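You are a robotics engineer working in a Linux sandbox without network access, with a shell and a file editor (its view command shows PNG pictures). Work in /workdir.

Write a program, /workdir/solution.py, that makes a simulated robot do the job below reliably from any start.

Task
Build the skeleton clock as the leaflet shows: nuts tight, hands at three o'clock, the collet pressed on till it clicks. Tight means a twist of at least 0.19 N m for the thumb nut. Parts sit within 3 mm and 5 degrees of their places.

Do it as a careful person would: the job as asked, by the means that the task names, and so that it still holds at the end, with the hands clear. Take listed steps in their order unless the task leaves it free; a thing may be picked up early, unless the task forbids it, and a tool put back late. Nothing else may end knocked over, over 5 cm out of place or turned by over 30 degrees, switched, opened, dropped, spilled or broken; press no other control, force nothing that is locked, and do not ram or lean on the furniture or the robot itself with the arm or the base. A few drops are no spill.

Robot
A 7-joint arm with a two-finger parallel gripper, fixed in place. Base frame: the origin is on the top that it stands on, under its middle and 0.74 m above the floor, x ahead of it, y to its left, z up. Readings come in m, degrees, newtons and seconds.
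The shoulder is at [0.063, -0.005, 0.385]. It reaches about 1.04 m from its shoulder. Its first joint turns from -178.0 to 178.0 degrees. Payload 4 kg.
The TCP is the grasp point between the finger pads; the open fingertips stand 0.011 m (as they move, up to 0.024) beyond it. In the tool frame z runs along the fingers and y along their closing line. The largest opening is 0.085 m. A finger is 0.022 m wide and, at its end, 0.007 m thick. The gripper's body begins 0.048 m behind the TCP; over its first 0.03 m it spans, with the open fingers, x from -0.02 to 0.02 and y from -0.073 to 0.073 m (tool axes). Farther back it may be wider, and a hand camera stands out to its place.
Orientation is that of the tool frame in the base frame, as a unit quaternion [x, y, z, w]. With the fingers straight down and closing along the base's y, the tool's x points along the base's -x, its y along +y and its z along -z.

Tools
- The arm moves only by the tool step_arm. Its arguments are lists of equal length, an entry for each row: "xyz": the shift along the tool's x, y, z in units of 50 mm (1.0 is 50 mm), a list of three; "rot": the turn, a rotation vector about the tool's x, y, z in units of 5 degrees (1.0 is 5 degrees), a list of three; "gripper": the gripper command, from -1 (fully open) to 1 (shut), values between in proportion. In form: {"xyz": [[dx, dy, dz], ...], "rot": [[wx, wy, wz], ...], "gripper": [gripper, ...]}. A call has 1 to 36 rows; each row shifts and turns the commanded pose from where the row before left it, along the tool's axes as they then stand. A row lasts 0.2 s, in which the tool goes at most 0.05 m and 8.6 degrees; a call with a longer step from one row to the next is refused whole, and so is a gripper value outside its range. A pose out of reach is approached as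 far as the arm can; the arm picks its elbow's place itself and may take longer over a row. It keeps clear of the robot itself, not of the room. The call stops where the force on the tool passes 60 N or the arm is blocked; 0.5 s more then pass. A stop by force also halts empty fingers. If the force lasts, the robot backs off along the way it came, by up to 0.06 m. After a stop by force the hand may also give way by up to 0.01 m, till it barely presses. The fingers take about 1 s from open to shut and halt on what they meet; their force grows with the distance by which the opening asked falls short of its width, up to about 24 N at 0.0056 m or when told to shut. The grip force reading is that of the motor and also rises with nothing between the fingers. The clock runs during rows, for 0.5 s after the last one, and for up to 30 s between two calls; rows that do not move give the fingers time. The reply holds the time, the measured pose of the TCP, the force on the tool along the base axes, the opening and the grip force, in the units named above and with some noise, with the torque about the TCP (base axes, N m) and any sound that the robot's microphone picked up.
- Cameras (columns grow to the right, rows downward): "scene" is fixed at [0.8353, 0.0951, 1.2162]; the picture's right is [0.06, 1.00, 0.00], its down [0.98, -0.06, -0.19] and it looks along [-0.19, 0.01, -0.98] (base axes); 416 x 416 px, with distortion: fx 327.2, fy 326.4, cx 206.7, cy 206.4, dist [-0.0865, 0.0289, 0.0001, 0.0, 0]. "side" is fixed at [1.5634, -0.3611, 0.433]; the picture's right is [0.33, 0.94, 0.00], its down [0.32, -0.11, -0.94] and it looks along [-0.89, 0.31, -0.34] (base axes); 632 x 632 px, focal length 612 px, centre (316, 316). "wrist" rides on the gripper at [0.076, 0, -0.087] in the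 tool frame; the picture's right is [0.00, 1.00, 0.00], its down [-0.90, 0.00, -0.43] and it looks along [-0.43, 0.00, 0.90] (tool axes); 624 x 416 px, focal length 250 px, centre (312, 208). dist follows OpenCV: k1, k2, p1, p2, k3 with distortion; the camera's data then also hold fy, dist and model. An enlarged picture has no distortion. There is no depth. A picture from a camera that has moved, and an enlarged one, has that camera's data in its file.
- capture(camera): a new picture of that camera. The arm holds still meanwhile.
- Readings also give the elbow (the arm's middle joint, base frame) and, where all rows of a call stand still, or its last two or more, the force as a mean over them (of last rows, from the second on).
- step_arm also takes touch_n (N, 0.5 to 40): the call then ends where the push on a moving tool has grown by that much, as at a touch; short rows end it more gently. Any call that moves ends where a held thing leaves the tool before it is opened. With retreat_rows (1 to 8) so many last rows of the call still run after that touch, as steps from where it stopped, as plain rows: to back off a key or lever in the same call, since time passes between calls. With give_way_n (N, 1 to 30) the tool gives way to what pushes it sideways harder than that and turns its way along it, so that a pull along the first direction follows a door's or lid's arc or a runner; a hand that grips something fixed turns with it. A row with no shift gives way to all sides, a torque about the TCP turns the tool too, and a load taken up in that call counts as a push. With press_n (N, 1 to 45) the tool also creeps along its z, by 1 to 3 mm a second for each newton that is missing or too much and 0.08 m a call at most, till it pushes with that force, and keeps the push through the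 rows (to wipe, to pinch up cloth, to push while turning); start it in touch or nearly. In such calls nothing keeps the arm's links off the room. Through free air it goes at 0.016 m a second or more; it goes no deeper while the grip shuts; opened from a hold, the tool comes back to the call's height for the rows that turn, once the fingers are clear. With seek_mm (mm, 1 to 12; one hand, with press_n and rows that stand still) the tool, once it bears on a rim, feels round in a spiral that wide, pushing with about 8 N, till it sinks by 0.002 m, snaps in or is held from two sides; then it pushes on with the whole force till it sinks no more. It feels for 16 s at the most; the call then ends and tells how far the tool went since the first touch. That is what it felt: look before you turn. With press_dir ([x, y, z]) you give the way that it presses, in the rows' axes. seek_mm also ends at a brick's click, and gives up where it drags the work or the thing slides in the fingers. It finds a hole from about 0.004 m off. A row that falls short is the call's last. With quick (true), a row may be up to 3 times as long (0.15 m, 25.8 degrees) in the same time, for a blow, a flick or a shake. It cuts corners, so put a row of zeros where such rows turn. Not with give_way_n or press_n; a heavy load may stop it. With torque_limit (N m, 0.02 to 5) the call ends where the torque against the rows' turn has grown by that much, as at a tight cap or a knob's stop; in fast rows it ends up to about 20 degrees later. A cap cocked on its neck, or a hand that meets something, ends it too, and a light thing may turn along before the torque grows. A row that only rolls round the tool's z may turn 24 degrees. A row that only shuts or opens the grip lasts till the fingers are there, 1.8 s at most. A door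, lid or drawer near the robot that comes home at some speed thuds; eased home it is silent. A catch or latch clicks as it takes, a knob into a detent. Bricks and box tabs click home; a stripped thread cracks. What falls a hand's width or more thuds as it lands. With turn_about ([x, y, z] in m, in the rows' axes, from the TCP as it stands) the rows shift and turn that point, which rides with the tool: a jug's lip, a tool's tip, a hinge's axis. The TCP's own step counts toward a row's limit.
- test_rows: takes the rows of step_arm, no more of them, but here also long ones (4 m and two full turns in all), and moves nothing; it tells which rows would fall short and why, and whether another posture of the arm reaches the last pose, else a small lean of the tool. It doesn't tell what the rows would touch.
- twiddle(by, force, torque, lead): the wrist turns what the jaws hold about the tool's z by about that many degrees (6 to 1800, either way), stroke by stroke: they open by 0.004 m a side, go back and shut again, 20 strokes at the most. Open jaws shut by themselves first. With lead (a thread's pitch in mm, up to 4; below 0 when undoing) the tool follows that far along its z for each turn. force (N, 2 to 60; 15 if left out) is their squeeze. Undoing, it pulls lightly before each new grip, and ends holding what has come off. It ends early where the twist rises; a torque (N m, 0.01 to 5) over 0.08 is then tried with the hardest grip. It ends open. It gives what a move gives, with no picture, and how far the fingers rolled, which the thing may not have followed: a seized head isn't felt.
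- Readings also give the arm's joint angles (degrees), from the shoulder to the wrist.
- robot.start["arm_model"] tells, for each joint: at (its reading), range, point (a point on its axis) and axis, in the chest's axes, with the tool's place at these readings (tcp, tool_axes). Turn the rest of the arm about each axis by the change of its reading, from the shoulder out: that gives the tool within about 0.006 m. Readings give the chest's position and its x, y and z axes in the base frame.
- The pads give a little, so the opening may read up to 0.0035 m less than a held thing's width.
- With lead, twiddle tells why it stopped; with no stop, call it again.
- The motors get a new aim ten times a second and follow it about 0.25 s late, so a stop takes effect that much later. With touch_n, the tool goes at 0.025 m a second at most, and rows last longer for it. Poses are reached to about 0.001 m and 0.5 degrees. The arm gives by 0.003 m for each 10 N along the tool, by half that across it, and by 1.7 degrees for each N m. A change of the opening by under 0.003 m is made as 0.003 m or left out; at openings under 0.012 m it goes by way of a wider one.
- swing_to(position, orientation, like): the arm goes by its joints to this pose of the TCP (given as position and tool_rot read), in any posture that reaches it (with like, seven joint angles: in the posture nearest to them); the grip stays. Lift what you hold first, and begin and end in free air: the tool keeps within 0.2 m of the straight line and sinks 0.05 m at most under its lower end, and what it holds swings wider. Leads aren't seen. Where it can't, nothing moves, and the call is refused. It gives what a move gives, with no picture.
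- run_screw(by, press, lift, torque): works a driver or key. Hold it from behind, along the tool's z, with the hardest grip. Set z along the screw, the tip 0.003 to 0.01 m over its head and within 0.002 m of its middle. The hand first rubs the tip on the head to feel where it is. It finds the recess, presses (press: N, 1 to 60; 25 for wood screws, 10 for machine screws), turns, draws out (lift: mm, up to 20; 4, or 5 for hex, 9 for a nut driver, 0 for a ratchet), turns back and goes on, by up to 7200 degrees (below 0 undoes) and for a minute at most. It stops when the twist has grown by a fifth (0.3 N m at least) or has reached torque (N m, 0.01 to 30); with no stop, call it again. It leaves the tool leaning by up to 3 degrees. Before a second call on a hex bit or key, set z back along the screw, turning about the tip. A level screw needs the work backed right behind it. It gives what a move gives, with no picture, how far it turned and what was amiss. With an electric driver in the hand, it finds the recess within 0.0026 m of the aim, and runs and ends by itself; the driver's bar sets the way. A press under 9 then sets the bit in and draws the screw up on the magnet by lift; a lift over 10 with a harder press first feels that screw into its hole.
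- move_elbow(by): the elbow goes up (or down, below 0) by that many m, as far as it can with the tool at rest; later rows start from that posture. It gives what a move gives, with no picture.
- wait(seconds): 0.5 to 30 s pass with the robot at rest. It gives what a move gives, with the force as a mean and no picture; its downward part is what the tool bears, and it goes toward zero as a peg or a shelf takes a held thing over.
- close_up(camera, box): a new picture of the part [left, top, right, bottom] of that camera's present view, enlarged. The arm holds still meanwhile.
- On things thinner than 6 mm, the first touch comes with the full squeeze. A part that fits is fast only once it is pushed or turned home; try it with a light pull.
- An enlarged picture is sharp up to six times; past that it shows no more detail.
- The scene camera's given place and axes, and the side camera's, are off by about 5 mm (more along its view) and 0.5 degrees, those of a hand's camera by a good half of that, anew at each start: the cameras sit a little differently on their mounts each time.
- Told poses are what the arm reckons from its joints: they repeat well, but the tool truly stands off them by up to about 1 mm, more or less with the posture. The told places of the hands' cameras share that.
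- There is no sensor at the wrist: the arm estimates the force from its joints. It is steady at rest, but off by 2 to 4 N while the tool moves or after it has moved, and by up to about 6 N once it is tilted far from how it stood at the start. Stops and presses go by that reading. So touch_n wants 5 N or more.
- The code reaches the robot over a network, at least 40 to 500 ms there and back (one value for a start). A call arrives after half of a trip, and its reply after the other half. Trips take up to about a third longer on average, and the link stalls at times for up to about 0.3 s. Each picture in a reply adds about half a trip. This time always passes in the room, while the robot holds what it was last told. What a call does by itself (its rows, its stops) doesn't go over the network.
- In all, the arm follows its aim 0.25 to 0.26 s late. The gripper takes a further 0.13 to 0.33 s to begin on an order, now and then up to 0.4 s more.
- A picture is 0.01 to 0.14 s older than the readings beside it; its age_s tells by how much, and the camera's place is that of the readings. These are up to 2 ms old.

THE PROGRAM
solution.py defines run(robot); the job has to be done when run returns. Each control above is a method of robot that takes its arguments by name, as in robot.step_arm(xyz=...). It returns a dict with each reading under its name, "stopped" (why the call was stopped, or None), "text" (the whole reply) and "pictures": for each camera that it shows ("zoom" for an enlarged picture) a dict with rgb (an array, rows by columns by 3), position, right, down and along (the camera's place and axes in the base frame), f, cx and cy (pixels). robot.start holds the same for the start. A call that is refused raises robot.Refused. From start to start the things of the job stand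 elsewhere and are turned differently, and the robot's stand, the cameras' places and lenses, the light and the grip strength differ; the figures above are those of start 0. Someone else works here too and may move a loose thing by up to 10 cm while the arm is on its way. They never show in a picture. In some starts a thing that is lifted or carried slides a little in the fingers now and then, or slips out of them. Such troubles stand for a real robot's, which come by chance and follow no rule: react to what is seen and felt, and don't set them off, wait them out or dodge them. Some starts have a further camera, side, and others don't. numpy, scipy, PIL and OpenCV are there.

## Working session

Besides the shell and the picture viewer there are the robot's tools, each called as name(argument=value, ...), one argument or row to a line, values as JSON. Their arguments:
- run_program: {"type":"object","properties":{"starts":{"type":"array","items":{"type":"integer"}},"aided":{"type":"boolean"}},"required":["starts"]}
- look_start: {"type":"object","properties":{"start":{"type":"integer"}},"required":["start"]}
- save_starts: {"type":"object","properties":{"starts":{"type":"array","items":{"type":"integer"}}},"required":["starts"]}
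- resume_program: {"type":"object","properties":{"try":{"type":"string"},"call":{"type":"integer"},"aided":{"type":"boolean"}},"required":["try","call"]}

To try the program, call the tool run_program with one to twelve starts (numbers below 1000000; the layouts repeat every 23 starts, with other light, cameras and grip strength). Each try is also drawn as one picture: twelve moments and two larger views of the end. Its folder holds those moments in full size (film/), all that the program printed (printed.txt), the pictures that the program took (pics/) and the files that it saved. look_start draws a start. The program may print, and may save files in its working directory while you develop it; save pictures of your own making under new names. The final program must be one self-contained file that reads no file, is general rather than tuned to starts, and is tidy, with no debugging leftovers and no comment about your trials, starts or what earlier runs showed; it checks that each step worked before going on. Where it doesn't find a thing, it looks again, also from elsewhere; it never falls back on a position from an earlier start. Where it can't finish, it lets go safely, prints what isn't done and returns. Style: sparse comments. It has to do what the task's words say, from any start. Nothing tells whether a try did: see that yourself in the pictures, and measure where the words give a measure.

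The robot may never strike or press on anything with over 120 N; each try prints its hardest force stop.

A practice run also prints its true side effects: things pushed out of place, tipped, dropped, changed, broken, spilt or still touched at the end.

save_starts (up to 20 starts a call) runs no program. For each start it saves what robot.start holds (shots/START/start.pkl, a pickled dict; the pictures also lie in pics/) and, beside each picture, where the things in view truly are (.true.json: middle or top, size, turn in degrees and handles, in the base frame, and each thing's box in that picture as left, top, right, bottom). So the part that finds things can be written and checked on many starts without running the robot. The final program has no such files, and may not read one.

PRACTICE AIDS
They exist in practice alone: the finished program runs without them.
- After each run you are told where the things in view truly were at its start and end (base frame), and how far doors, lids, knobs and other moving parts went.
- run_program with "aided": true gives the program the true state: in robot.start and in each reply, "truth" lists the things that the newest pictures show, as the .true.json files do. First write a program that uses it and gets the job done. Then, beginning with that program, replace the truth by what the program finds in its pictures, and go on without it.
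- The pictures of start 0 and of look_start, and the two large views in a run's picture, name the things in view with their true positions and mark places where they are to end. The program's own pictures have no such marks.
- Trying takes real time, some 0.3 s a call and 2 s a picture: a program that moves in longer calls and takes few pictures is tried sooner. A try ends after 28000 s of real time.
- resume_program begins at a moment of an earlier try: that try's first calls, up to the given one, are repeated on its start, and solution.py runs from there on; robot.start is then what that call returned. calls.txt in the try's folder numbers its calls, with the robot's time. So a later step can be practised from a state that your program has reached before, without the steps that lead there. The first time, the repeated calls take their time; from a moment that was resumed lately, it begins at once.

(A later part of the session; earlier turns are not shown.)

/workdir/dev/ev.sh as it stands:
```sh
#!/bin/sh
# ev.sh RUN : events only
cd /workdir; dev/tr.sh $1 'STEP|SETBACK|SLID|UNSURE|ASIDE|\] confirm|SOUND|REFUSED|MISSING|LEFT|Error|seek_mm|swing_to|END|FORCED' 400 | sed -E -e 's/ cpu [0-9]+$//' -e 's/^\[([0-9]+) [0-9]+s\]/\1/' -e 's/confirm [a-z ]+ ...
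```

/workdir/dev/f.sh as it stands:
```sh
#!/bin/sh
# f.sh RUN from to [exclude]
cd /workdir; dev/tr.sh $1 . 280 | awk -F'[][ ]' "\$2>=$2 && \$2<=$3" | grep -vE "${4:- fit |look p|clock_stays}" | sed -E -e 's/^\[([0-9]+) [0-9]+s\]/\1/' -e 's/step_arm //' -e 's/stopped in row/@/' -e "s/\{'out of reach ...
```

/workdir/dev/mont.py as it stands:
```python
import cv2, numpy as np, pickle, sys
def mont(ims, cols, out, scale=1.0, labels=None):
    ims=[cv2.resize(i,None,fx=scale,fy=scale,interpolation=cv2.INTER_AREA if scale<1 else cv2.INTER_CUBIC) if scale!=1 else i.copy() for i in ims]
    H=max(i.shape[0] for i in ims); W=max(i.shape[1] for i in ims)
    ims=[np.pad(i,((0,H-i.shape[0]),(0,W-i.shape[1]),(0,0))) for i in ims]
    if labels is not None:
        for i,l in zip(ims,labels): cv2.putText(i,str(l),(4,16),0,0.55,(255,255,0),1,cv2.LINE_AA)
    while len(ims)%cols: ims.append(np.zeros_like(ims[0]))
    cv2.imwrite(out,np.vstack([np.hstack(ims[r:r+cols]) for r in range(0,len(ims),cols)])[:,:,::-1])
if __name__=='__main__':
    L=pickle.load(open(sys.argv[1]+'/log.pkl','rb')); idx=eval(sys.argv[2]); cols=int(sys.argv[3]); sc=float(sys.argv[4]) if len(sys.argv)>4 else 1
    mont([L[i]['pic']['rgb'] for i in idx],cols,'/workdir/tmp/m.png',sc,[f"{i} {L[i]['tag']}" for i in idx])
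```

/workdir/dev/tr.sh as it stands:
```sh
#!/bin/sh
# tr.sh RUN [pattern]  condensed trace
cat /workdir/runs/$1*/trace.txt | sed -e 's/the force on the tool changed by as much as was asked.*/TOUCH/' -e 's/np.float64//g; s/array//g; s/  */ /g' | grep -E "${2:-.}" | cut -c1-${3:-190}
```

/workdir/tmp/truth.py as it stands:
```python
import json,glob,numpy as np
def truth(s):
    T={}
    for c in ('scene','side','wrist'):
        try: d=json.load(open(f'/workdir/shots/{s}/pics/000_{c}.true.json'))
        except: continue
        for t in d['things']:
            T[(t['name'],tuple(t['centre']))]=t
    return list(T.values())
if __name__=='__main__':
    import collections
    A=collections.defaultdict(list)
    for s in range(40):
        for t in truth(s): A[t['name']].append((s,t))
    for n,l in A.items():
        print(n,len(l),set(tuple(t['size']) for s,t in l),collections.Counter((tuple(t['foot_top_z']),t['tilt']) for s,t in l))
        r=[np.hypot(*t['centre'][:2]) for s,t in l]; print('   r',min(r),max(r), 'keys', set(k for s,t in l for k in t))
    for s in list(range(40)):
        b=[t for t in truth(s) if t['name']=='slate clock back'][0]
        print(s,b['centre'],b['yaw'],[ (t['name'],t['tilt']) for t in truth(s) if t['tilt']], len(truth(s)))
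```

```bash
cd /workdir && dev/f.sh 035_start116 176 204 'fit |clock_stays|look p' 330; grep -n "" runs/035_start116/calls.txt | sed -n '183,196p' | cut -c1-300
```

```text
176 6 [506.2 -96.1 110.2] F [-0.5 -0.5 0. ] w 18.8 [-14 44 -3 104 4 32 -12] 
177 confirm brass gear OK [ 0.4 -0.3 0. ] yaw 150.6 lean 0.1
177 STEP escape gear cpu 122
178 12 [ 733.1 -160.2 122.2] F [-2.9 1.6 0.2] w 60.5 [-15 70 -6 39 6 72 5] 
180 10 [754.8 9.1 115.1] F [-2.2 -0.4 0.7] w 60.8 [-1 71 -5 38 5 72 -9] 
181 identified 13s escape gear [747. -59.9 5.6] lean 68 0.65 2
181 grasp 4.9s cost 50.3 [ -6.7 710.5 33.3 -44. 0. -0. ] -> [ 35.8 659.6 37.9 -30.6 67.5 0. ] hold at [ 0. -0. -7.] ASIDE
182 15 [764.9 -82.7 84.8] F [-2.5 1.6 -0.5] w 63.6 [ -6 76 2 30 -2 73 -43] 
183 grasp 4.9s cost 49.6 [ -6.7 710.4 33.3 -44.1 0. -0. ] -> [ 35.8 659.6 37.9 -30.6 67.5 0. ] hold at [ 0. -0. -7.] ASIDE
184 3 [764.9 -82.7 65.4] F [-3.4 0.2 -0.5] w 50.7 [ -6 78 2 30 -2 72 -44] 
185 8 T [764.5 -82.5 33. ] F [-1.3 -0.4 1.4] w 50.7 [ -6 81 2 30 -2 70 -43] 
186 1 [764.5 -82.6 33.4] F [-1.6 -0.1 1.2] w 38.4 [ -6 81 2 30 -2 70 -43] 
187 3 [764.9 -82.3 54.6] F [-2. -0.3 -0.2] w 38.4 [ -6 79 2 30 -2 71 -43] 
188 36 [597.1 384.9 199.8] F [ -6.7 4.1 -39.5] w 38.4 [ 96 81 69 108 7 -12 -86] @ 36: the force on the tool passed its limit at 81 N (the readings are from after the stop); the commanded pose is now the measured one {'stops so far': '1, the hardest at
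189 3 [598.7 383.2 259.1] F [-1.9 0.6 0.3] w 38.4 [ 97 76 73 109 8 -11 -83] {'stops so far': '1, the hardest at 81 N'}
190 move_elbow 0 {'by': 0.2} [598.3 383.6 258.2] F [-4. 0.8 -1.5] w 38.4 [ 66 50 15 108 -63 -48 17] OOR 'row 1', 'stops so far': '1, the hardest at 81 N'}
191 21 [499.4 312.8 380.5] F [-1.8 -0.6 -0.2] w 38.4 [ 11 43 -55 64 -146 -88 157] {'stops so far': '1, the hardest at 81 N'}
192 move_elbow 0 {'by': 0.2} [499.4 312.9 380.6] F [-1.4 -1.8 -0.3] w 38.4 [ 26 34 -17 65 -170 -82 173] OOR 'row 1', 'stops so far': '1, the hardest at 81 N'}
193 REFUSED swing_to it found no way there; nothing moved
193 STEP escape gear held cpu 146
194 4 [466.8 289.4 425.1] F [-1.5 0.8 -0.8] w 38.4 [ 16 30 -36 68 -163 -87 167] {'stops so far': '1, the hardest at 81 N'}
195 move_elbow 0 {'by': 0.2} [466.9 289.8 425.3] F [-2. 0.7 -0.7] w 38.4 [ 21 29 -25 68 -168 -86 171] OOR 'row 1', 'stops so far': '1, the hardest at 81 N'}
196 8 [499.5 313. 380.2] F [-1.8 0.4 1. ] w 38.4 [ 16 38 -40 65 -156 -85 164] {'stops so far': '1, the hardest at 81 N'}
197 move_elbow 0 {'by': 0.2} [499.4 313.2 379.9] F [-0.7 -0.3 0.7] w 38.4 [ 26 34 -17 65 -170 -82 173] OOR 'row 1', 'stops so far': '1, the hardest at 81 N'}
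198 REFUSED swing_to it found no way there; nothing moved
198 STEP escape gear held cpu 146
199 4 [467.2 290.1 424.6] F [-0.6 -0.5 -1.1] w 38.4 [ 16 30 -35 68 -163 -87 167] {'stops so far': '1, the hardest at 81 N'}
200 move_elbow 0 {'by': 0.2} [467.2 290.1 424.7] F [-1.1 -0.3 -0.6] w 38.4 [ 21 29 -26 68 -168 -86 171] OOR 'row 1', 'stops so far': '1, the hardest at 81 N'}
201 8 [499.2 313.5 379.9] F [-2.1 0.8 -0.2] w 38.4 [ 16 38 -40 65 -156 -84 164] {'stops so far': '1, the hardest at 81 N'}
202 move_elbow 0 {'by': 0.2} [499.1 313.4 380. ] F [-2.3 0.5 0.3] w 38.4 [ 26 34 -18 66 -170 -82 173] OOR 'row 1', 'stops so far': '1, the hardest at 81 N'}
203 REFUSED swing_to it found no way there; nothing moved
203 STEP escape gear held cpu 146
204 4 [467.1 289.7 425. ] F [-2.7 -0.1 -2.3] w 38.4 [ 16 30 -35 68 -164 -86 168] {'stops so far': '1, the hardest at 81 N'}
183:183 463.6 s close_up
184:184 470.6 s step_arm
185:185 473.2 s step_arm
186:186 475.4 s step_arm
187:187 477.1 s step_arm
188:188 485.7 s step_arm
189:189 487.3 s step_arm
190:190 492.5 s move_elbow
191:191 498.9 s step_arm
192:192 501.4 s move_elbow
193:193 503.8 s step_arm
194:194 505.5 s move_elbow
195:195 508.0 s step_arm
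196:196 510.1 s move_elbow
```

```bash
cd /workdir && cat src/d_plan.py
```

```text
# ---------------------------------------------------------------- planning

# A place to pinch: middle, width, how far the fingers may pass it (0 in a mere grab), and its faces' normal if flat.
Hold = namedtuple('Hold', 'point width depth normal', defaults=[None])
# A way to be rid of a held thing: its goals for a grasp, and the costs of the steps that follow, at least and by goal.
Way = namedtuple('Way', 'goals most_tilt detour sequel', defaults=[78, 0, lambda goal: 0])
HUB, FOOT = Hold((0, 0, 40), 12, 10), Hold((0, 0, 6), 12, 7)
BOSS = [Hold((0, 0, 6.3), 14, 4.5), Hold((0, 0, 8.3), 14, 3), Hold((0, 0, 3), 14, 3), Hold((0, 0, 5), 10, 4.5, UP)]
HOLDS = {
    'pillar': [Hold((0, 0, 36), 15.8, 14), Hold((0, 0, 42), 15.8, 7), Hold((0, 0, 24), 48, 6, UP)],
    'nut': [Hold((0, 0, 7), 24.8, 4.5), Hold((0, 0, 4.5), 24.8, 4.5), Hold((0, 0, 5.9), 11.7, 7, UP)],
    'collet': [Hold((0, 0, 6.6), 13.8, 4.5), Hold((0, 0, 4), 13.8, 4.5), Hold((0, 0, 6.6), COLLET_TOP, 4.5, UP)],
    'barrel': [HUB, Hold((0, 0, 15.3), 71.4, 7)],
    'copper gear': [HUB, FOOT, Hold((0, 0, 22), 61.4, 7)],
    'brass gear': [HUB, FOOT, Hold((0, 0, 27), 51.4, 7)],
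    'escape gear': [HUB, FOOT, Hold((0, 0, 32), 43, 7)],
    'anchor': [HUB, Hold((0, 0, 44), 12, 4.5), Hold((0, 0, 16), 12, 10)],
    'bell': [Hold((0, 0, 24.5), 14, 3), Hold((0, 0, 4), 51.4, 3)],
    'hour hand': BOSS,
    'minute hand': BOSS,
    'plate': [Hold((0, -22, 2), 12, 4.5, (1, 0, 0)), Hold((*THIRD, 2), 17, 4.5, (0, 1, 0)),
              *[Hold((*spot, 2), 17, 4.5, (1, 0, 0)) for spot in (CENTRE, BARREL, ESCAPE)]],
    'ring': [Hold((0, -22.7, 8.5), 6, 4.5, (1, 0, 0)), *[Hold((x, 0, 8.5), 6, 4.5, (0, 1, 0)) for x in (-23, 23)]],
}
PLAY, SLIDE = 7.0, 16  # room between the open fingers and a thing, and below one that may slide in them
# How far a pad's edge and its tip may pass the middle of a hold, the firmest first.
DEPTHS = [(11, 14), (11, 10), (11, 7), (11, 4.5), (8, 6), (8, 4.5),
          (11, 3), (6, 4.5), (8, 3), (5, 3), (4, 2), (11, 0.5)]
MOST_TILT = dict.fromkeys(HOLDS, 46) | {'nut': 3, 'plate': 27, 'ring': 27}
OVERHANG = {'plate': 10, 'collet': 7.5, 'nut': 6}  # how far the fingers may reach below a thing that they put down


@lru_cache(maxsize=None)
def bulk(name):
    shape = SHAPES[name]
    _, first = np.unique(np.floor(shape.cloud[:, :3] / (1.6 * shape.pitch)), axis=0, return_index=True)
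    return shape.cloud[first, :3]


def stand_points():
    plate = np.mgrid[0:134:7, -128:223:7, 68:101:16].reshape(3, -1).T
    column = [circle(30) * 55 + (60, 0, z) for z in range(100, 440, 15)]
    foot = [circle(100) * 125 + (0, 0, z) for z in range(0, 68, 10)]
    return np.concatenate([plate, *column, *foot])


class Thing:
    def __init__(self, name, T, doubt=5.0):
        self.name, self.shape, self.T, self.doubt = name, SHAPES[name], T, doubt
        self.fitted, self.moved, self.trouble = False, False, 0

    @property
    def middle(self):
        return carry(self.T, self.shape.middle)

    @property
    def points(self):
        return carry(self.T, bulk(self.name))

    def obstacle(self, snug):
        """Its points, and the margin to keep from them; in a snug place the leaflet's edges may be brushed."""
        if self.name == 'tray':
            return (self.points - 0.5 * UP, 0.0) if snug else (self.points - 2.5 * UP, 2.0)
        if self.name == 'leaflet' and snug:
            return self.middle + 0.96 * (self.points - self.middle), 0.0
        return self.points, 0.0 if snug else self.doubt + 4 * (self.name == 'leaflet')


def clearance(places, thing):
    return flat(places[:, None] - thing.points[::3]).min(1)


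class Room:
    """What the hand has to keep clear of: things, points that it has bumped into, and poses that it could not take."""
    STAND = stand_points()

    def __init__(self, things=(), bumps=(), barred=(), snug=False):
        self.barred, self.snug = barred, snug
        self.parts = [(self.STAND, 4.0)] + [(bump, 1.0) for bump in bumps] + [t.obstacle(snug) for t in things]
        self.balls = np.array([(*p.mean(0), norm(p - p.mean(0), axis=1).max() + margin) for p, margin in self.parts])
        self.tall = [t.points[t.points[:, 2] > 120] for t in things if t.name == 'leaflet']

    def crowding(self, T, boxes, least=0.7, easy=8.0):
        """A cost for nearness to things, infinite where the hand comes nearer than least."""
        back, cost = inv(T), 0.0
        if any(norm(T[:3, 3] - pose[:3, 3]) < 30 and norm(rotvec(back @ pose)) < 13 for pose in self.barred):
            return np.inf
        low, high = boxes[:, 0].min(0), boxes[:, 1].max(0)
        low[1] = -high[1]
        for i in np.nonzero(gaps(boxes, carry(back, self.balls[:, :3])) < self.balls[:, 3] + easy)[0]:
            points, margin = carry(back, self.parts[i][0]), self.parts[i][1]
            points = points[((points > low - easy - margin) & (points < high + easy + margin)).all(1)]
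            gap = gaps(boxes, points).min(initial=1e3) - margin
            if gap < least:
                return np.inf
            cost += max(0, easy - gap) ** 2 / 8
        if wrist_of(T)[2] < -60 and any(cdist(points, forearm_sweep(T)).min() < 55 for points in self.tall):
            return np.inf
        return cost

    def clear(self, T, boxes, least):
        return self.crowding(T, boxes, least, least) < np.inf

    def in_sight(self, eye, point):
        ray = eye - point
        for points, _ in self.parts:
            along = (points - point) @ ray / (ray @ ray)
            if ((norm(points - point - np.outer(along, ray), axis=1) < 14) & (along > 0.25) & (along < 1)).any():
                return False
        return True

    def route(self, start, goal, boxes, wound, laden):
        """Poses from start, with the wrist wound that far, to goal: up, across and down.
        A laden hand keeps as low as is clear, and does not swing out over the table's edge."""
        def pose(place, height):
            return within_reach(from_polar(*place[:2], height, *place[3:]))

        def passable(place, height):
            return lowest(boxes, pose(place, height)) > least and self.clear(pose(place, height), boxes, 10)

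        def column(end, height):
            """Where to go up or down, so as to miss the stand's overhang."""
            for out in (0, 15, 30, 50, 80):
                foot, heights = end + (0, out, 0, 0, 0, 0), np.linspace(end[2], height, 6)
                if all(stand.clear(from_polar(*foot[:2], z, *foot[3:]), boxes, 0.5) for z in heights):
                    return foot
            return end

        stand, ends = Room(), (polar(start), polar(goal))
        ends[0][3] = wound + wrap(ends[0][3] - wound)
        least = (64 if flat(goal[:, 3] - start[:, 3]) > 160 else 18) - SLIDE / 2 * laden
        for height in max(start[2, 3], goal[2, 3]) + np.array([0, 20, 45, 75, 110, 150, 200, 260]):
            a, b = (column(end, height) for end in ends)
            change = np.abs(b - a) * (np.radians(max(a[1], b[1])), 1, 0, 5, 5, 5)
            places = np.linspace(a, b, int(max(norm(change[:2]), norm(change[3:])) / 38) + 2)
            if laden:
                chord = np.cos(np.radians(b[0] - a[0]) / 2) / np.cos(np.radians(places[:, 0] - (a[0] + b[0]) / 2))
                places[:, 1] = np.maximum(places[:, 1] * chord, np.minimum(places[:, 1], 400))
            if all(passable(place, height) for place in places[1:-1]):
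                if all(self.clear(pose(place, height), boxes, 0.5) for place in (a, b)):
                    break
        levels = np.arange(height, start[2, 3] if laden else height, -10)
        needs = [min(takewhile(partial(passable, place), levels), default=height) for place in places[1:]]
        across = list(map(pose, places, np.maximum.accumulate([*needs, height])))
        way_out, way_in = ([from_polar(*foot)] if foot[1] > end[1] else [] for foot, end in zip((a, b), ends))
        return way_out + across + way_in + [goal]


def squared(held, hold):
    """The pose in the tool that a thing takes once the fingers have shut on it."""
    axis = held[:3, :3] @ (UP if hold.normal is None else hold.normal)
    point = carry(held, hold.point)
    turn = swing(axis, axis * ((1, 0, 1) if hold.normal is None else (0, 1, 0)))
    return at(point[0], 0, point[2]) @ turn @ at(*-point) @ held


class Grasp:
    """A tool pose at a thing, with the thing's pose in the tool and where it is to go."""

    def __init__(self, thing, hold, tool):
        self.thing, self.hold, self.tool, self.held = thing, hold, tool, inv(tool) @ thing.T
        askew = np.arccos(min(1, ((squared(self.held, hold) * self.held)[:3, :3].sum() - 1) / 2))
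        span = hold.width + 2 * hold.depth * np.tan(askew)
        self.opening = float(np.clip(span + PLAY, 14, OPEN))
        self.boxes = hand_boxes(min(span + 2.2, OPEN), self.opening + 1)
        self.origin, self.tries, self.doubted = thing.T, 0, False
        self.cost, self.goal, self.aside = 0.0, None, False

    def weigh(self, room, extra):
        """Adds up what the grasp costs; tells whether the hand can get there and away."""
        self.cost += extra + awkwardness(self.tool) + room.crowding(self.tool, self.boxes)
        passing = at(z=22) @ self.tool, within_reach(at(z=50) @ self.tool), self.tool @ self.retreat(25)
        return self.cost < np.inf and all(reachable(T) and room.clear(T, self.boxes, 0.7) for T in passing)

    def retreat(self, gap):
        """The way back along the fingers till their tips are that far short of the thing."""
        points = carry(self.held, bulk(self.thing.name))
        return at(z=points[np.abs(points[:, 0]) < 25, 2].min() - gap - fingertip(self.hold.width))


def awkwardness(T):
    heading, tilt, roll = polar(T)[3:]
    crouch = max(0, 400 - norm(wrist_of(T))) * max(0, tilt) / 1500
    return (heading / 50) ** 2 + abs(tilt) / 8 + (sidelong(T) / 15) ** 2 + abs(roll) + crouch


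def pinches(thing, hold, floor, heading, tilt, roll):
    """The grasps from that direction that are clear of the thing's other pieces and of the floor, the deepest first."""
    for across, depth in DEPTHS:
        if depth <= hold.depth and (across == PAD or tilt):
            offset = at((PAD - across) * np.sign(tilt), 0, depth - fingertip(hold.width))
            grasp = Grasp(thing, hold, tool_at(carry(thing.T, hold.point), heading, tilt, roll) @ offset)
            if not (reachable(grasp.tool) and reachable(at(z=22) @ grasp.tool)):
                break
            if lowest(grasp.boxes, grasp.tool) > floor + 1.4:
                if gaps(grasp.boxes, carry(grasp.held, bulk(thing.name))).min() > 0.5:
                    grasp.cost = 0.5 * (PAD - across) + 6 * (1 - depth / hold.depth)
                    grasp.held = squared(grasp.held, hold)
                    yield grasp


def headings(thing, hold, roll):
    """The headings from which the hold can be pinched with that roll."""
    if hold.normal is not None:
        normal = thing.T[:3, :3] @ hold.normal
        return [bearing(normal) + a for a in (-90, 90) if abs(normal[2]) < 0.5 and abs(roll) < 10]
    if 12 < lean(thing.T) < 168:
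        axis = thing.T[:3, 2]
        cosine = np.tan(np.radians(roll)) * axis[2] / flat(axis)
        return [bearing(axis) + 90 + side * np.degrees(np.arccos(cosine)) for side in (1, -1) if abs(cosine) < 1]
    tippable = thing.name == 'pillar' and thing.points[:, 2].min() < 4 and abs(roll) > 10
    return [azimuth(thing.middle) + a for a in range(-150, 151, 15) if tippable or not roll]


def grasps(thing, room, tilt, roll):
    floor = min(thing.points[:, 2].min(), TRAY_TOP + 1) if thing.name == 'plate' else thing.points[:, 2].min()
    for rank, hold in enumerate(HOLDS[thing.name]):
        if rank and lean(thing.T) < 12 and thing.name not in ('plate', 'ring', 'pillar') and not room.snug:
            break
        for heading in headings(thing, hold, roll):
            for grasp in islice(pinches(thing, hold, floor, heading, tilt, roll), None if room.snug else 1):
                if grasp.weigh(room, 3 * rank):
                    yield grasp
                    break


def grabs(thing, room, tilt, roll):
    """Grasps that just shut on a thing however it lies, and leave it to turn between the fingers."""
    points, tip = thing.points, fingertip(0)
    for heading in azimuth(thing.middle) + np.arange(-90, 91, 15):
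        for depth, across in product((12, 8, 5, 2, -1, -4), (0, 6, 9.5)):
            tool = tool_at(points.mean(0), heading, tilt, roll) @ at(across * np.sign(tilt), 0, depth - tip)
            if not (reachable(tool) and reachable(at(z=22) @ tool)):
                break
            x, y, z = carry(inv(tool), points).T
            between, caught = y[(np.abs(x) < PAD + 1) & (z < tip + 1)], ((np.abs(x) < PAD - 1) & (z < tip - 2.5)).mean()
            if caught > 0.02 and np.ptp(between) < 72:
                tool = tool @ at(y=(between.min() + between.max()) / 2)
                back = inv(thing.T) @ tool
                grasp = Grasp(thing, Hold(carry(back, (0, 0, tip - 3)), np.ptp(between), 0, back[:3, 1]), tool)
                grasp.boxes = hand_boxes(0, grasp.opening + 1)
                above_floor = lowest(grasp.boxes, tool) > points[:, 2].min() + 1
                if above_floor and grasp.weigh(room, 2 / caught + grasp.opening / 6):
                    yield grasp
                    break


def seats(pose, grasp):
    """The poses that will do for the held thing at its seat."""
    return [pose @ rz(a) for a in range(0, 360, 360 if grasp.thing.shape.period == 360 else 15)]


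def rests(spots, slant, grasp):
    """Poses in which the held thing rests on one of the spots, leaning by slant, or else as it lay."""
    across = grasp.held[1, :3] * (1, 1, 0)
    if slant is None or norm(across) > 0.5:
        T = frame(grasp.origin[:3, :3]) if slant is None else rotor(slant * across / norm(across))
        T = grounded(grasp.thing.shape, rz(-90 - bearing((T @ inv(grasp.held))[:2, 1])) @ T)
        for spot, heading in product(spots, range(-90, 91, 30)):
            yield at(*spot) @ rz(azimuth(spot) + heading) @ T


@lru_cache(maxsize=None)
def rolled(shape, down):
    """The turn that a thing makes when it is let go with that side down."""
    points = shape.cloud[:, :3]
    corners, now = points[ConvexHull(points).vertices] - points.mean(0), np.array(down) / norm(down)
    for _ in range(60):
        lever = np.cross(corners[(corners @ now).argmax()], now)
        now = carry(rotor(2 * lever / (norm(lever) + 1e-9)), now)
    return swing(now, np.array(down))


def settled(shape, T):
    """Where a thing that is let go at T comes to rest, allowing for a little more lean."""
    if lean(T) < 3:
        return T
    middle, floor = carry(T, shape.middle), carry(T, shape.cloud[::3, :3])[:, 2].min()
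    T = rotor(6 * np.cross(UP, T[:3, 2]) / flat(T[:3, 2] + 1e-9)) @ T
    return at(*middle[:2], floor) @ grounded(shape, T @ rolled(shape, tuple(np.round(-T[2, :3], 2))))


def best_goal(grasp, way, room, bound=np.inf):
    """The cost and the pose of the way's handiest goal, if that costs less than bound."""
    def possible(goal):
        floor = carry(goal, bulk(grasp.thing.name))[:, 2].min() - OVERHANG.get(grasp.thing.name, 0)
        return 180 - lean(goal @ back) <= way.most_tilt and lowest(grasp.boxes, goal @ back) > floor + 0.7

    best, back = (bound, None), inv(grasp.held)
    goals = [(awkwardness(goal @ back), goal) for goal in takewhile(possible, way.goals(grasp))]
    for cost, goal in sorted(goals, key=itemgetter(0)):
        tool = goal @ back
        if cost < best[0] and all(map(reachable, (tool, at(z=70) @ tool, tool @ at(z=-45)))):
            cost += room.crowding(tool, grasp.boxes)
            if cost < best[0]:
                best = min(best, (cost + way.sequel(goal), goal), key=itemgetter(0))
    return best


def plan(thing, ways, room, heading=0, rolls=(0, -5, 5, -9, 9, -22, 22, -29, 29), source=grasps):
    """The handiest grasp for any of the ways, for a hand that has that heading now."""
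    @lru_cache(maxsize=None)
    def options(tilt, roll):
        found = [grasp for T in poses for grasp in source(Thing(thing.name, T), room, tilt, roll)]
        for grasp in found:
            grasp.cost += abs(polar(grasp.tool)[3] - heading) / 60
        return sorted(found, key=lambda grasp: grasp.cost)[:None if thing.shape.period == 360 else 4 * len(poses)]

    poses = [thing.T] + [thing.T @ at(z=48) @ rx(180)] * bool(thing.name == 'pillar' and lean(thing.T) > 45)
    slants = product(range(-50, 66, 5), rolls)
    slants = sorted((abs(tilt) / (4 if lean(thing.T) < 12 else 8) + abs(roll), tilt, roll) for tilt, roll in slants)
    least, best = np.inf, None
    for way, (bound, tilt, roll) in product(ways, slants):
        for grasp in options(tilt, roll) if way.detour + bound < least else ():
            cost, goal = best_goal(grasp, way, room, least - way.detour - grasp.cost)
            if goal is not None:
                least, best, grasp.goal, grasp.aside = way.detour + grasp.cost + cost, grasp, goal, way.detour > 0
    if best:
        thing.T, best.thing, best.cost = best.origin, thing, least
    return best


def ways_for(thing, seat, spots, room):
    """To the seat; else to a spot where it stands up; else to one from which it can be stood up next."""
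    def stands(goal):
        return 0 if lean(settled(thing.shape, goal)) < 12 else np.inf

    def rightable(goal):
        T = settled(thing.shape, goal)
        sides = np.r_[T[:3, 2], T[2, :2] * (thing.shape.period == 360)]
        key = tuple(np.round(np.r_[carry(T, thing.shape.middle) / 10, 3 * sides]))
        if key not in known:
            known[key] = plan(Thing(thing.name, T), ways[:6], room, rolls=[0])
        askew = abs(wrap(bearing(T[:2, 2]) - azimuth(T[:, 3]))) / 4 + abs(polar(T)[1] - 450) / 10
        return abs(lean(T) - lean(goal)) / 2 + (0 if known[key] else 50 + lean(T) / 2 + askew)

    known, aside = {}, partial(partial, rests, spots)
    ways = [Way(partial(seats, seat), MOST_TILT[thing.name], 0), Way(aside(0), detour=25)]
    ways += [Way(aside(slant), detour=35 + abs(slant) / 4, sequel=stands) for slant in (40, -40, 22, -22)]
    ways += [Way(aside(side * slant), detour=60 + slant / 4, sequel=rightable)
             for slant in (55, 72, 90, 100) for side in (1, -1) if lean(thing.T) > slant + 20]
    return ways + [Way(aside(None), detour=95, sequel=rightable)]
```

```bash
cd /workdir && dev/ev.sh 035_start115 80 | sed -E -e 's/(;[0-9]+ ![a-z ]+ is not where it was)+/;GONE/g' -e "s/(;[0-9]+ MISSING \[[^]]*\])+/;MISS/g" | cut -c1-3000| head -60
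```

```text
pil pil pil pil bar cop bra esc anc 193 plate;210 !plate slipped out;210 plate;237 !plate slipped out;237 plate;259 !plate slipped out;259 plate;284 !plate slipped out;284 plate;GONE;MISS;GONE;MISS;GONE;365 !fingers missed the plate;365 plate;384 !slate seems to have moved;384 plate held;402 SEEK;403 !plate did not go down;403 plate held;417 gauged plate [ 0.1 0.1 -5. ] [-0.1 20.3 -0.7] 0.50 SLID ;426 confirm plate NOT [ 0. -0.4 0. ] yaw 16.6 lean 1.5;pla 457 bell;461 ASIDE;476 bell;493 gauged bell [ 0.3 0.2 -1.1] [-3.1 -5. 0.4] 0.81 SLID  ok;498 nut;GONE;MISS ok;nut 555 nut;557 ASIDE;nut 604 nut;MISS;GONE;MISS;GONE;664 !that is the collet;GONE;MISS;GONE;MISS;GONE;MISS;GONE;MISS;GONE;MISS;GONE;MISS;GONE;MISS;GONE;MISS;GONE;MISS;GONE;MISS;GONE;782 END cpu 1049 mem 422;
```

```bash
cd /workdir && ls runs/035_start116 runs/035_start116/film | head -60; ls runs/035_start115/film; cat dev/lib.py | head -70
```

```text
runs/035_start116:
calls.txt
clock.txt
film
film.png
fits.pkl
pics
printed.txt
solution.py
state_105.pkl
state_121.pkl
state_140.pkl
state_159.pkl
state_177.pkl
state_31.pkl
state_64.pkl
state_84.pkl
trace.txt
v10.pkl
v100.pkl
v105.pkl
v107.pkl
v109.pkl
v115.pkl
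v116.pkl
v12.pkl
v121.pkl
v123.pkl
v125.pkl
v134.pkl
v135.pkl
v14.pkl
v140.pkl
v142.pkl
v144.pkl
v151.pkl
v152.pkl
v159.pkl
v16.pkl
v161.pkl
v163.pkl
v169.pkl
v170.pkl
v177.pkl
v179.pkl
v18.pkl
v181.pkl
v183.pkl
v20.pkl
v22.pkl
v24.pkl
v26.pkl
v33.pkl
v35.pkl
v37.pkl
v39.pkl
v41.pkl
v43.pkl
v45.pkl
v47.pkl
00_0s.png
01_92s.png
02_157s.png
03_249s.png
04_392s.png
05_620s.png
06_1087s.png
07_1357s.png
08_1676s.png
09_2198s.png
10_2777s.png
11_3307s.png
import glob as _g, pickle, sys, time, json
for _f in sorted(_g.glob('/workdir/src/[a-y]_*.py')): exec(compile(open(_f).read(),_f,'exec'))
sys.path[:0]=['/workdir/dev','/workdir/tmp']
from mont import mont
from truth import truth
np.set_printoptions(precision=2, suppress=True, linewidth=170)
KIND={'slate clock back':'slate','clock pillar':'pillar','spring barrel':'barrel','large copper gear':'copper gear','small brass gear':'brass gear','steel escape gear':'escape gear','pallet anchor':'anchor','pierced clock plate':'plate','clock bell':'bell','thumb nut':'nut','chapter ring':'ring','hour hand':'hour hand','minute hand':'minute hand'}
OFF={'slate':(0,38),'plate':(0,5),'anchor':(0,-8),'hour hand':(0,15.5),'minute hand':(0,26.5)}
def true_poses(s):
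    out=[]
    for t in truth(s):
        k=KIND.get(t['name'],t['name']); o=OFF.get(k,(0,0))
        out.append((k,at(t['centre'][0]*1000,t['centre'][1]*1000,t['foot_top_z'][0]*1000)@rz(t['yaw'])@at(-o[0],-o[1]),t['tilt']))
    return out
def draw(pic,items,zoom=1,around=None,half=None,gamma=0.7):
    rgb=pic.rgb; c=np.zeros(2)
    if around is not None:
        h=int(half*pic.f/pic.depth(around)); c=np.round(pic.project(around)).astype(int)-h; rgb=window(rgb,c,(2*h,2*h)); zoom=zoom/(2*h)
    im=cv2.resize(rgb,None,fx=zoom,fy=zoom,interpolation=cv2.INTER_CUBIC); im=(255*(im/255.)**gamma).astype(np.uint8)
    for sh,T in items:
        X,uv,n=pic.outline(sh,T)
        for p,q in zip((uv-c+.5)*zoom-.5,n):
            t=np.array([q[1],-q[0]])*1.0; cv2.line(im,tuple(((p-t)*16).astype(int)),tuple(((p+t)*16).astype(int)),(255,0,255),1,cv2.LINE_AA,4)
    return im
def oldlog(run):
    L=pickle.load(open(f'/workdir/runs/{run}/log.pkl','rb')); return L,[Picture.taken(l['pic']) for l in L]
def picfile(run,n):
    f=_g.glob(f'/workdir/runs/{run}*/pics/{n:03d}_zoom.png')[0]; return f
def shot(run,n):
    f=picfile(run,n); j=json.load(open(f[:-3]+'json')); j['rgb']=np.ascontiguousarray(cv2.imread(f)[:,:,::-1]); return Picture.taken(j)
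def mosaics(run):
    ns=sorted(int(f.split('/')[-1].split('_')[0]) for f in _g.glob(f'/workdir/runs/{run}*/pics/*_zoom.json'))
    ns=[n for n in ns if cv2.imread(picfile(run,n)).shape[1]==416] if len(ns)<40 else [n for n in ns[:12] if cv2.imread(picfile(run,n)).shape[1]==416]
    return stitched([shot(run,n) for n in ns[:9]])
def fits(run): return pickle.load(open(_g.glob(f'/workdir/runs/{run}*/fits.pkl')[0],'rb'))
def fitpics(run,e,src=None):
    out=[]
    for n,T,f,c,bl in e['pics']:
        try: p=shot(run,n)
        except IndexError: p=shot(src,n)
        p.T=T; p.blockers=[(SHAPES[b[0]] if isinstance(b,list) else finger_shape(abs(b)),W) for b,W in bl]; out.append(p)
    return out

def pic(run,n):
    return Picture(*pickle.load(open(_g.glob(f'/workdir/runs/{run}*/v{n}.pkl')[0],'rb')))
def fitpics(run,e):
    out=[]
    for n,T,f,c,bl in e['pics']:
        p=pic(run,n); p.T=T; p.blockers=[(SHAPES[b[0]] if isinstance(b,list) else finger_shape(abs(b)),W) for b,W in bl]; out.append(p)
    return out
def rect(p,T,half,k=12):
    g=(np.indices((2*half*k,)*2).transpose(2,1,0)+.5)/k-half; g[...,1]*=-1
    uv=p.project(carry(T,np.dstack([g,0*g[...,0]]).reshape(-1,3))).reshape(*g.shape)
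    return cv2.remap(p.rgb,np.float32(uv),None,cv2.INTER_CUBIC)
from types import SimpleNamespace as NS
def loadjob(run,n):
    st=pickle.load(open(_g.glob(f'/workdir/runs/{run}*/state_{n}.pkl')[0],'rb')); job=Job.__new__(Job); a=st.pop('arm'); job.__dict__.update(st); job.arm=Arm.__new__(Arm); job.arm.__dict__.update(a)
    def mk(d): t=Thing(d['name'],d['T']); t.__dict__.update(d); return t
    job.things=[mk(d) for d in st['things']]; job.mirages=[mk(d) for d in st['mirages']]; job.slate=job.things[st['slate']]
    job.barred=[]
    if job.spots.shape[1]==4: job.spots=np.c_[job.spots,200+0*job.spots[:,0]]
    return job
```

```bash
cd /workdir && dev/f.sh 035_start115 193 300 'fit |clock_stays|look p' 200
```

```text
193 confirm anchor OK [ 0.1 -0.1 0.1] yaw 0.1 lean 0.5
193 STEP plate cpu 108
194 move_elbow 0 {'by': 0.2} [597.3 12.2 112.7] F [-0.6 -0.2 -0.1] w 19.2 [ 12 51 19 88 -22 45 -123] OOR 'row 1'}
195 22 [ 673. -345.9 158.9] F [-1.3 0.6 0.6] w 60.5 [-29 70 2 30 -2 80 -24] 
196 identified 2s plate [ 755.6 -305.3 21. ] lean 0 1.10 1
196 grasp 1.2s cost 15.6 [-25.2 725. 43.1 -19.8 5. -0. ] -> [ -5.1 510.2 86.3 135. 5. -0. ] hold at [-0. -0. -4.5] 
197 19 [ 727.4 -225.4 122.1] F [-0.5 -0.9 1.4] w 60.5 [-20 72 -6 33 6 75 23] 
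199 18 [ 712.4 -306.9 75.9] F [0.4 0.4 1.1] w 37.5 [-24 74 3 38 -1 64 -20] 
200 grasp 1.0s cost 15.6 [-25.2 724.9 43.1 -19.8 5. -0. ] -> [ -5.1 510.2 86.3 135. 5. -0. ] hold at [-0. 0. -4.5] 
201 3 [ 714.1 -307.9 57.9] F [0.6 0.3 1.2] w 23.5 [-24 76 3 37 -2 63 -20] 
202 4 T [ 715.3 -308.6 42.9] F [ 0.6 -0.8 1.4] w 23.5 [-24 78 3 36 -2 62 -20] 
203 3 [ 715.2 -308.9 42.7] F [-0.2 -0.9 0.6] w 23.5 [-24 77 3 36 -2 62 -20] 
204 1 [ 715.2 -308.9 42.9] F [ 0. -0.9 0.5] w 17.5 [-24 77 3 36 -2 62 -20] 
205 3 [ 714.2 -308.4 65.2] F [-0.8 -0.4 -3. ] w 17.5 [-24 75 3 37 -2 63 -20] 
206 36 [611.2 -89.4 173.6] F [16.9 -6. 11.4] w 17.5 [-31 52 -36 81 28 55 87] 
207 12 [610.8 -31.4 173.3] F [-0.6 -1.7 -0.6] w 16.8 [-31 53 -44 86 35 51 109] @ 12: the arm was blocked; the commanded pose is now the measured one {'stops so far': 1, 'stopped in row 12': 'the arm w
208 4 [579.3 -27. 209.4] F [ 1.3 -0.8 -0.6] w 0.0 [-34 47 -46 92 33 52 109] @ 4: the held thing left the tool; the commanded pose is now the measured one {'stops so far': 1, 'stopped in row 4': 'the h
209 move_elbow 0 {'by': 0.2} [579.3 -26.8 209.5] F [0.3 0.3 1. ] w 0.0 [-19 39 -20 92 7 46 129] OOR 'row 1', 'stops so far': 1}
210 30 [598.3 -28.3 379.3] F [ 1. -0.5 0.9] w 0.0 [ 10 34 25 67 -13 82 10] {'stops so far': 1}
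210 SETBACK the plate slipped out
210 STEP plate cpu 113
211 13 [ 509.6 -123.5 204.6] F [ 0.5 -0.2 0.6] w 40.0 [ -1 36 22 100 -17 48 28] {'stops so far': 1}
213 16 [537.9 6.8 205.6] F [-1.9 0.2 -0.2] w 40.0 [ 26 40 40 98 -31 54 -42] {'stops so far': 1}
215 move_elbow 0 {'by': 0.2} [538.3 6.7 205.9] F [-0.9 0.4 0.5] w 40.0 [ 17 37 25 97 -19 50 -52] OOR 'row 1', 'stops so far': 1}
216 15 [476.1 -21.9 191.6] F [0. 0.9 0.4] w 40.0 [ -1 26 3 124 -4 16 4] {'stops so far': 1}
218 15 [533.3 -56.9 205.5] F [-1.1 0.5 -0.3] w 40.0 [-18 37 -16 96 13 49 58] {'stops so far': 1}
220 16 [520.4 75.3 205. ] F [0.2 0.3 1.4] w 40.0 [ 10 35 2 99 -1 47 -11] {'stops so far': 1}
222 8 [550. -26.5 208.2] F [-1.8 0.2 1.2] w 40.0 [-2 44 2 79 -1 68 1] {'stops so far': 1}
223 seating [-0.9 1. -2.2] [-1.8 -1.2 -1.3] drift [8.8 3.1]
224 9 [ 578.2 -112. 155.5] F [-0.8 0. 0.6] w 60.0 [-12 46 2 87 -2 47 11] {'stops so far': 1}
226 10 [610.5 69.5 148.2] F [0.1 1.4 0.7] w 60.0 [ 8 49 2 82 -2 50 -7] {'stops so far': 1}
227 identified 82s plate [618.2 -15.7 46.1] lean 29 1.07 2
227 grasp 5.2s cost 15.4 [ -0. 613.9 58.4 11.7 -10. -0. ] -> [ -1.2 509.9 86.2 40.9 1. -0. ] hold at [-0. 0. -4.5] 
228 9 [678.3 0.7 90.1] F [-0.3 -0.5 2.4] w 42.0 [ 1 68 0 49 2 72 10] {'stops so far': 1}
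229 grasp 5.2s cost 15.0 [ -0. 613.8 58.6 11.8 -10. -0. ] -> [ -1.2 509.9 86.2 40.9 0.9 -0. ] hold at [-0. 0. -4.5] 
230 3 [675.6 0.7 71.6] F [-1. -1.3 1.4] w 28.8 [ 1 70 0 50 2 70 10] {'stops so far': 1}
231 3 [675.1 0.5 71.9] F [-1.2 -1.8 1.7] w 28.8 [ 1 69 0 50 2 70 10] {'stops so far': 1}
232 4 T [672.5 0.4 57.6] F [-0.8 -1.3 0.1] w 28.8 [ 1 71 0 50 2 69 10] {'stops so far': 1}
233 3 [673. -0.8 59.2] F [-0.3 -0.7 -0.7] w 28.8 [ 1 70 0 50 2 69 10] {'stops so far': 1}
234 3 [672.9 0.4 59.1] F [-0.2 -1.3 -0.5] w 28.8 [ 1 70 0 50 2 69 10] {'stops so far': 1}
235 1 [673.9 0.4 62.3] F [0. 0.1 3.2] w 12.7 [ 1 70 0 50 2 69 10] {'stops so far': 1}
236 3 [672.9 -0.3 80.7] F [-0.3 -1. -1.5] w 7.3 [ 1 69 0 50 2 71 10] {'stops so far': 1}
237 12 [614.1 -6.7 153.2] F [-0.2 -0.1 0.3] w 0.0 [-2 50 -4 78 6 56 24] @ 6: the held thing left the tool; the commanded pose is now the measured one {'stops so far': 1, 'stopped in row 6': 'the held 
237 SETBACK the plate slipped out
237 STEP plate cpu 222
238 11 [ 510.1 -123.9 205.2] F [ 0.6 -0.3 -1.2] w 40.0 [-14 35 2 99 -2 47 14] {'stops so far': 1}
240 16 [537.1 6.2 205.5] F [ 0. -0.5 1.3] w 40.0 [ 13 36 20 98 -16 49 -55] {'stops so far': 1}
242 15 [475.8 -22. 192.2] F [0.2 1.1 0.1] w 40.0 [ -4 26 0 124 0 16 0] {'stops so far': 1}
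244 15 [533.5 -56.6 205. ] F [-1.5 -1. 1.3] w 40.0 [-20 38 -21 96 17 49 55] {'stops so far': 1}
246 16 [520.3 75.7 205.2] F [-0.7 -1.7 -0.7] w 40.0 [ 8 35 -2 99 2 46 -14] {'stops so far': 1}
248 8 [549.9 -26.3 208.4] F [-0.4 0.2 1.9] w 40.0 [-4 44 -2 79 2 69 -1] {'stops so far': 1}
249 seating [-0.9 1. -2.2] [-1.8 -1.2 -1.3] drift [8.8 3.1]
250 10 [600.1 78.7 155.7] F [0. 1.4 0.3] w 60.0 [ 7 47 -2 84 2 49 -10] {'stops so far': 1}
252 11 [ 611.6 -137.5 165.7] F [-0.8 1.3 0.5] w 60.0 [-15 49 -2 78 2 53 7] {'stops so far': 1}
253 identified 81s plate [623.3 -73.3 35.1] lean 25 1.04 2
253 grasp 0.6s cost 3.4 [ -9.2 554.9 55.8 53.7 0. -0. ] -> [ -7.4 456. 86.4 47.2 -3.9 -0. ] hold at [-0. 0. -4.5] 
254 18 [606.5 -88.3 89.3] F [ 0.8 -0.9 0.9] w 36.0 [-16 55 -13 83 15 43 42] {'stops so far': 1}
255 grasp 0.5s cost 2.5 [ -9.3 555.2 56.4 54. 0. -0. ] -> [ -7.4 455.9 86.4 47.3 -3.3 -0. ] hold at [ 0. 0. -4.5] 
256 3 [607.2 -89.2 70.6] F [-0.7 0.2 0.7] w 24.0 [-16 57 -12 83 16 42 42] {'stops so far': 1}
257 4 T [606.7 -89.2 56.5] F [-0.8 -0.4 1.9] w 24.0 [-16 59 -12 83 16 40 42] {'stops so far': 1}
258 1 [606.7 -89.3 56.6] F [-0.7 -0.2 1.8] w 12.5 [-16 59 -12 83 16 40 42] {'stops so far': 1}
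259 3 [606.8 -90. 78.7] F [ 0.4 0.5 -1.4] w 0.0 [-16 56 -12 83 16 42 42] @ 3: the held thing left the tool; the commanded pose is now the measured one {'stops so far': 1, 'stopped in row 3': 'the held
259 SETBACK the plate slipped out
259 STEP plate cpu 320
260 14 [ 509.8 -124. 205.6] F [-0.6 -1. 0.4] w 40.0 [-18 35 -3 99 2 46 10] {'stops so far': 1}
262 16 [537.2 7. 205.4] F [ 0.7 -0.2 0.2] w 40.0 [ 11 36 15 97 -12 48 -59] {'stops so far': 1}
264 15 [476.2 -22.7 192.1] F [0.6 0.2 1.4] w 40.0 [ -5 26 -3 124 6 16 -6] {'stops so far': 1}
266 15 [533.7 -56.3 204.9] F [0.5 0.3 0.5] w 40.0 [-23 39 -25 96 20 50 51] {'stops so far': 1}
268 16 [520.8 75.8 205.6] F [-0.2 -1.5 0.5] w 40.0 [ 5 35 -7 99 5 47 -17] {'stops so far': 1}
270 8 [550. -26. 209.2] F [-1.1 -0.8 1. ] w 40.0 [-8 45 -8 80 6 68 -4] {'stops so far': 1}
271 seating [-0.9 1. -2.2] [-1.8 -1.2 -1.3] drift [8.8 3.1]
272 8 [605.5 -3.9 139.4] F [ 0.7 -0.3 0.2] w 60.0 [ -4 49 -6 84 5 47 -13] {'stops so far': 1}
274 9 [ 600.4 -151.9 139.8] F [-0.3 0.5 0.3] w 60.0 [-20 51 -7 80 7 50 4] {'stops so far': 1}
275 identified 20s plate [622. -72. 32.8] lean 29 1.09 2
275 grasp 0.4s cost 3.0 [ -9.2 554.2 54.8 54.4 0. -0. ] -> [ -7.5 455.1 86.4 47.3 0.1 -0. ] hold at [ 0. 0. -4.5] 
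276 13 [606.3 -87.8 86.5] F [0.5 0.2 0.2] w 36.7 [-19 56 -17 83 21 44 39] {'stops so far': 1}
277 grasp 0.3s cost 2.3 [ -9.2 554.2 54.8 54.4 0. -0. ] -> [ -7.5 455.1 86.4 47.3 0.1 -0. ] hold at [-0. 0. -4.5] 
278 3 [606.3 -88.2 67.3] F [-0.8 0.3 1.2] w 24.0 [-19 58 -17 82 21 43 39] {'stops so far': 1}
279 3 [606.3 -88.2 67.2] F [-0.9 0.2 1.1] w 24.0 [-19 58 -17 82 21 43 39] {'stops so far': 1}
280 3 [606. -87.9 67.8] F [ 0.1 -0.9 0.5] w 24.0 [-18 58 -17 83 22 42 38] {'stops so far': 1}
281 4 T [606. -88. 55.1] F [ 0.9 -2. 3. ] w 24.0 [-18 59 -16 83 22 40 38] {'stops so far': 1}
282 1 [606.2 -88.1 55.4] F [ 1.3 -2.3 3.1] w 12.0 [-18 59 -16 83 22 40 38] {'stops so far': 1}
283 3 [606.3 -87.7 77. ] F [-0.3 0.1 -3.9] w 12.0 [-18 57 -17 83 21 43 38] {'stops so far': 1}
284 14 [510.4 -59.3 150.7] F [ 0.4 -0.1 0.2] w 0.0 [-20 41 -19 103 19 39 31] @ 14: the held thing left the tool; the commanded pose is now the measured one {'stops so far': 1, 'stopped in row 14': 'th
284 SETBACK the plate slipped out
284 STEP plate cpu 359
285 16 [ 510.5 -124.6 205.3] F [0.1 1.5 1.2] w 40.0 [-22 35 -9 98 7 47 6] {'stops so far': 1}
287 16 [536.9 6.9 205.7] F [-0.1 -2. 0. ] w 40.0 [ 7 35 9 97 -8 47 -62] {'stops so far': 1}
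289 15 [476.5 -22.1 192.1] F [0.8 0.2 0.1] w 40.0 [ -8 26 -7 124 12 16 -11] {'stops so far': 1}
291 15 [533.9 -57. 205.4] F [-1.5 1.1 -0.2] w 40.0 [-27 40 -31 96 25 52 47] {'stops so far': 1}
293 move_elbow 0 {'by': 0.2} [533.9 -56.8 205.5] F [0. 0.3 0.3] w 40.0 [-16 37 -14 96 11 49 60] OOR 'row 1', 'stops so far': 1}
294 16 [520.6 75.2 204.9] F [ 1.5 -0.6 -0.9] w 40.0 [12 35 4 99 -3 47 -9] {'stops so far': 1}
296 8 [550.2 -25.5 209.4] F [-0.5 0.7 0.3] w 40.0 [ 0 44 6 80 -4 68 4] {'stops so far': 1}
297 seating [-0.9 1. -2.2] [-1.8 -1.2 -1.3] drift [8.8 3.1]
298 10 [ 484.1 -141.3 156.1] F [ 0.6 -0.1 1.4] w 60.0 [-14 38 6 106 -6 37 16] {'stops so far': 1}
300 12 [492.4 80.6 226.1] F [ 0.5 -1.2 1.1] w 60.0 [ 13 30 4 103 -3 47 -8] {'stops so far': 1}
```

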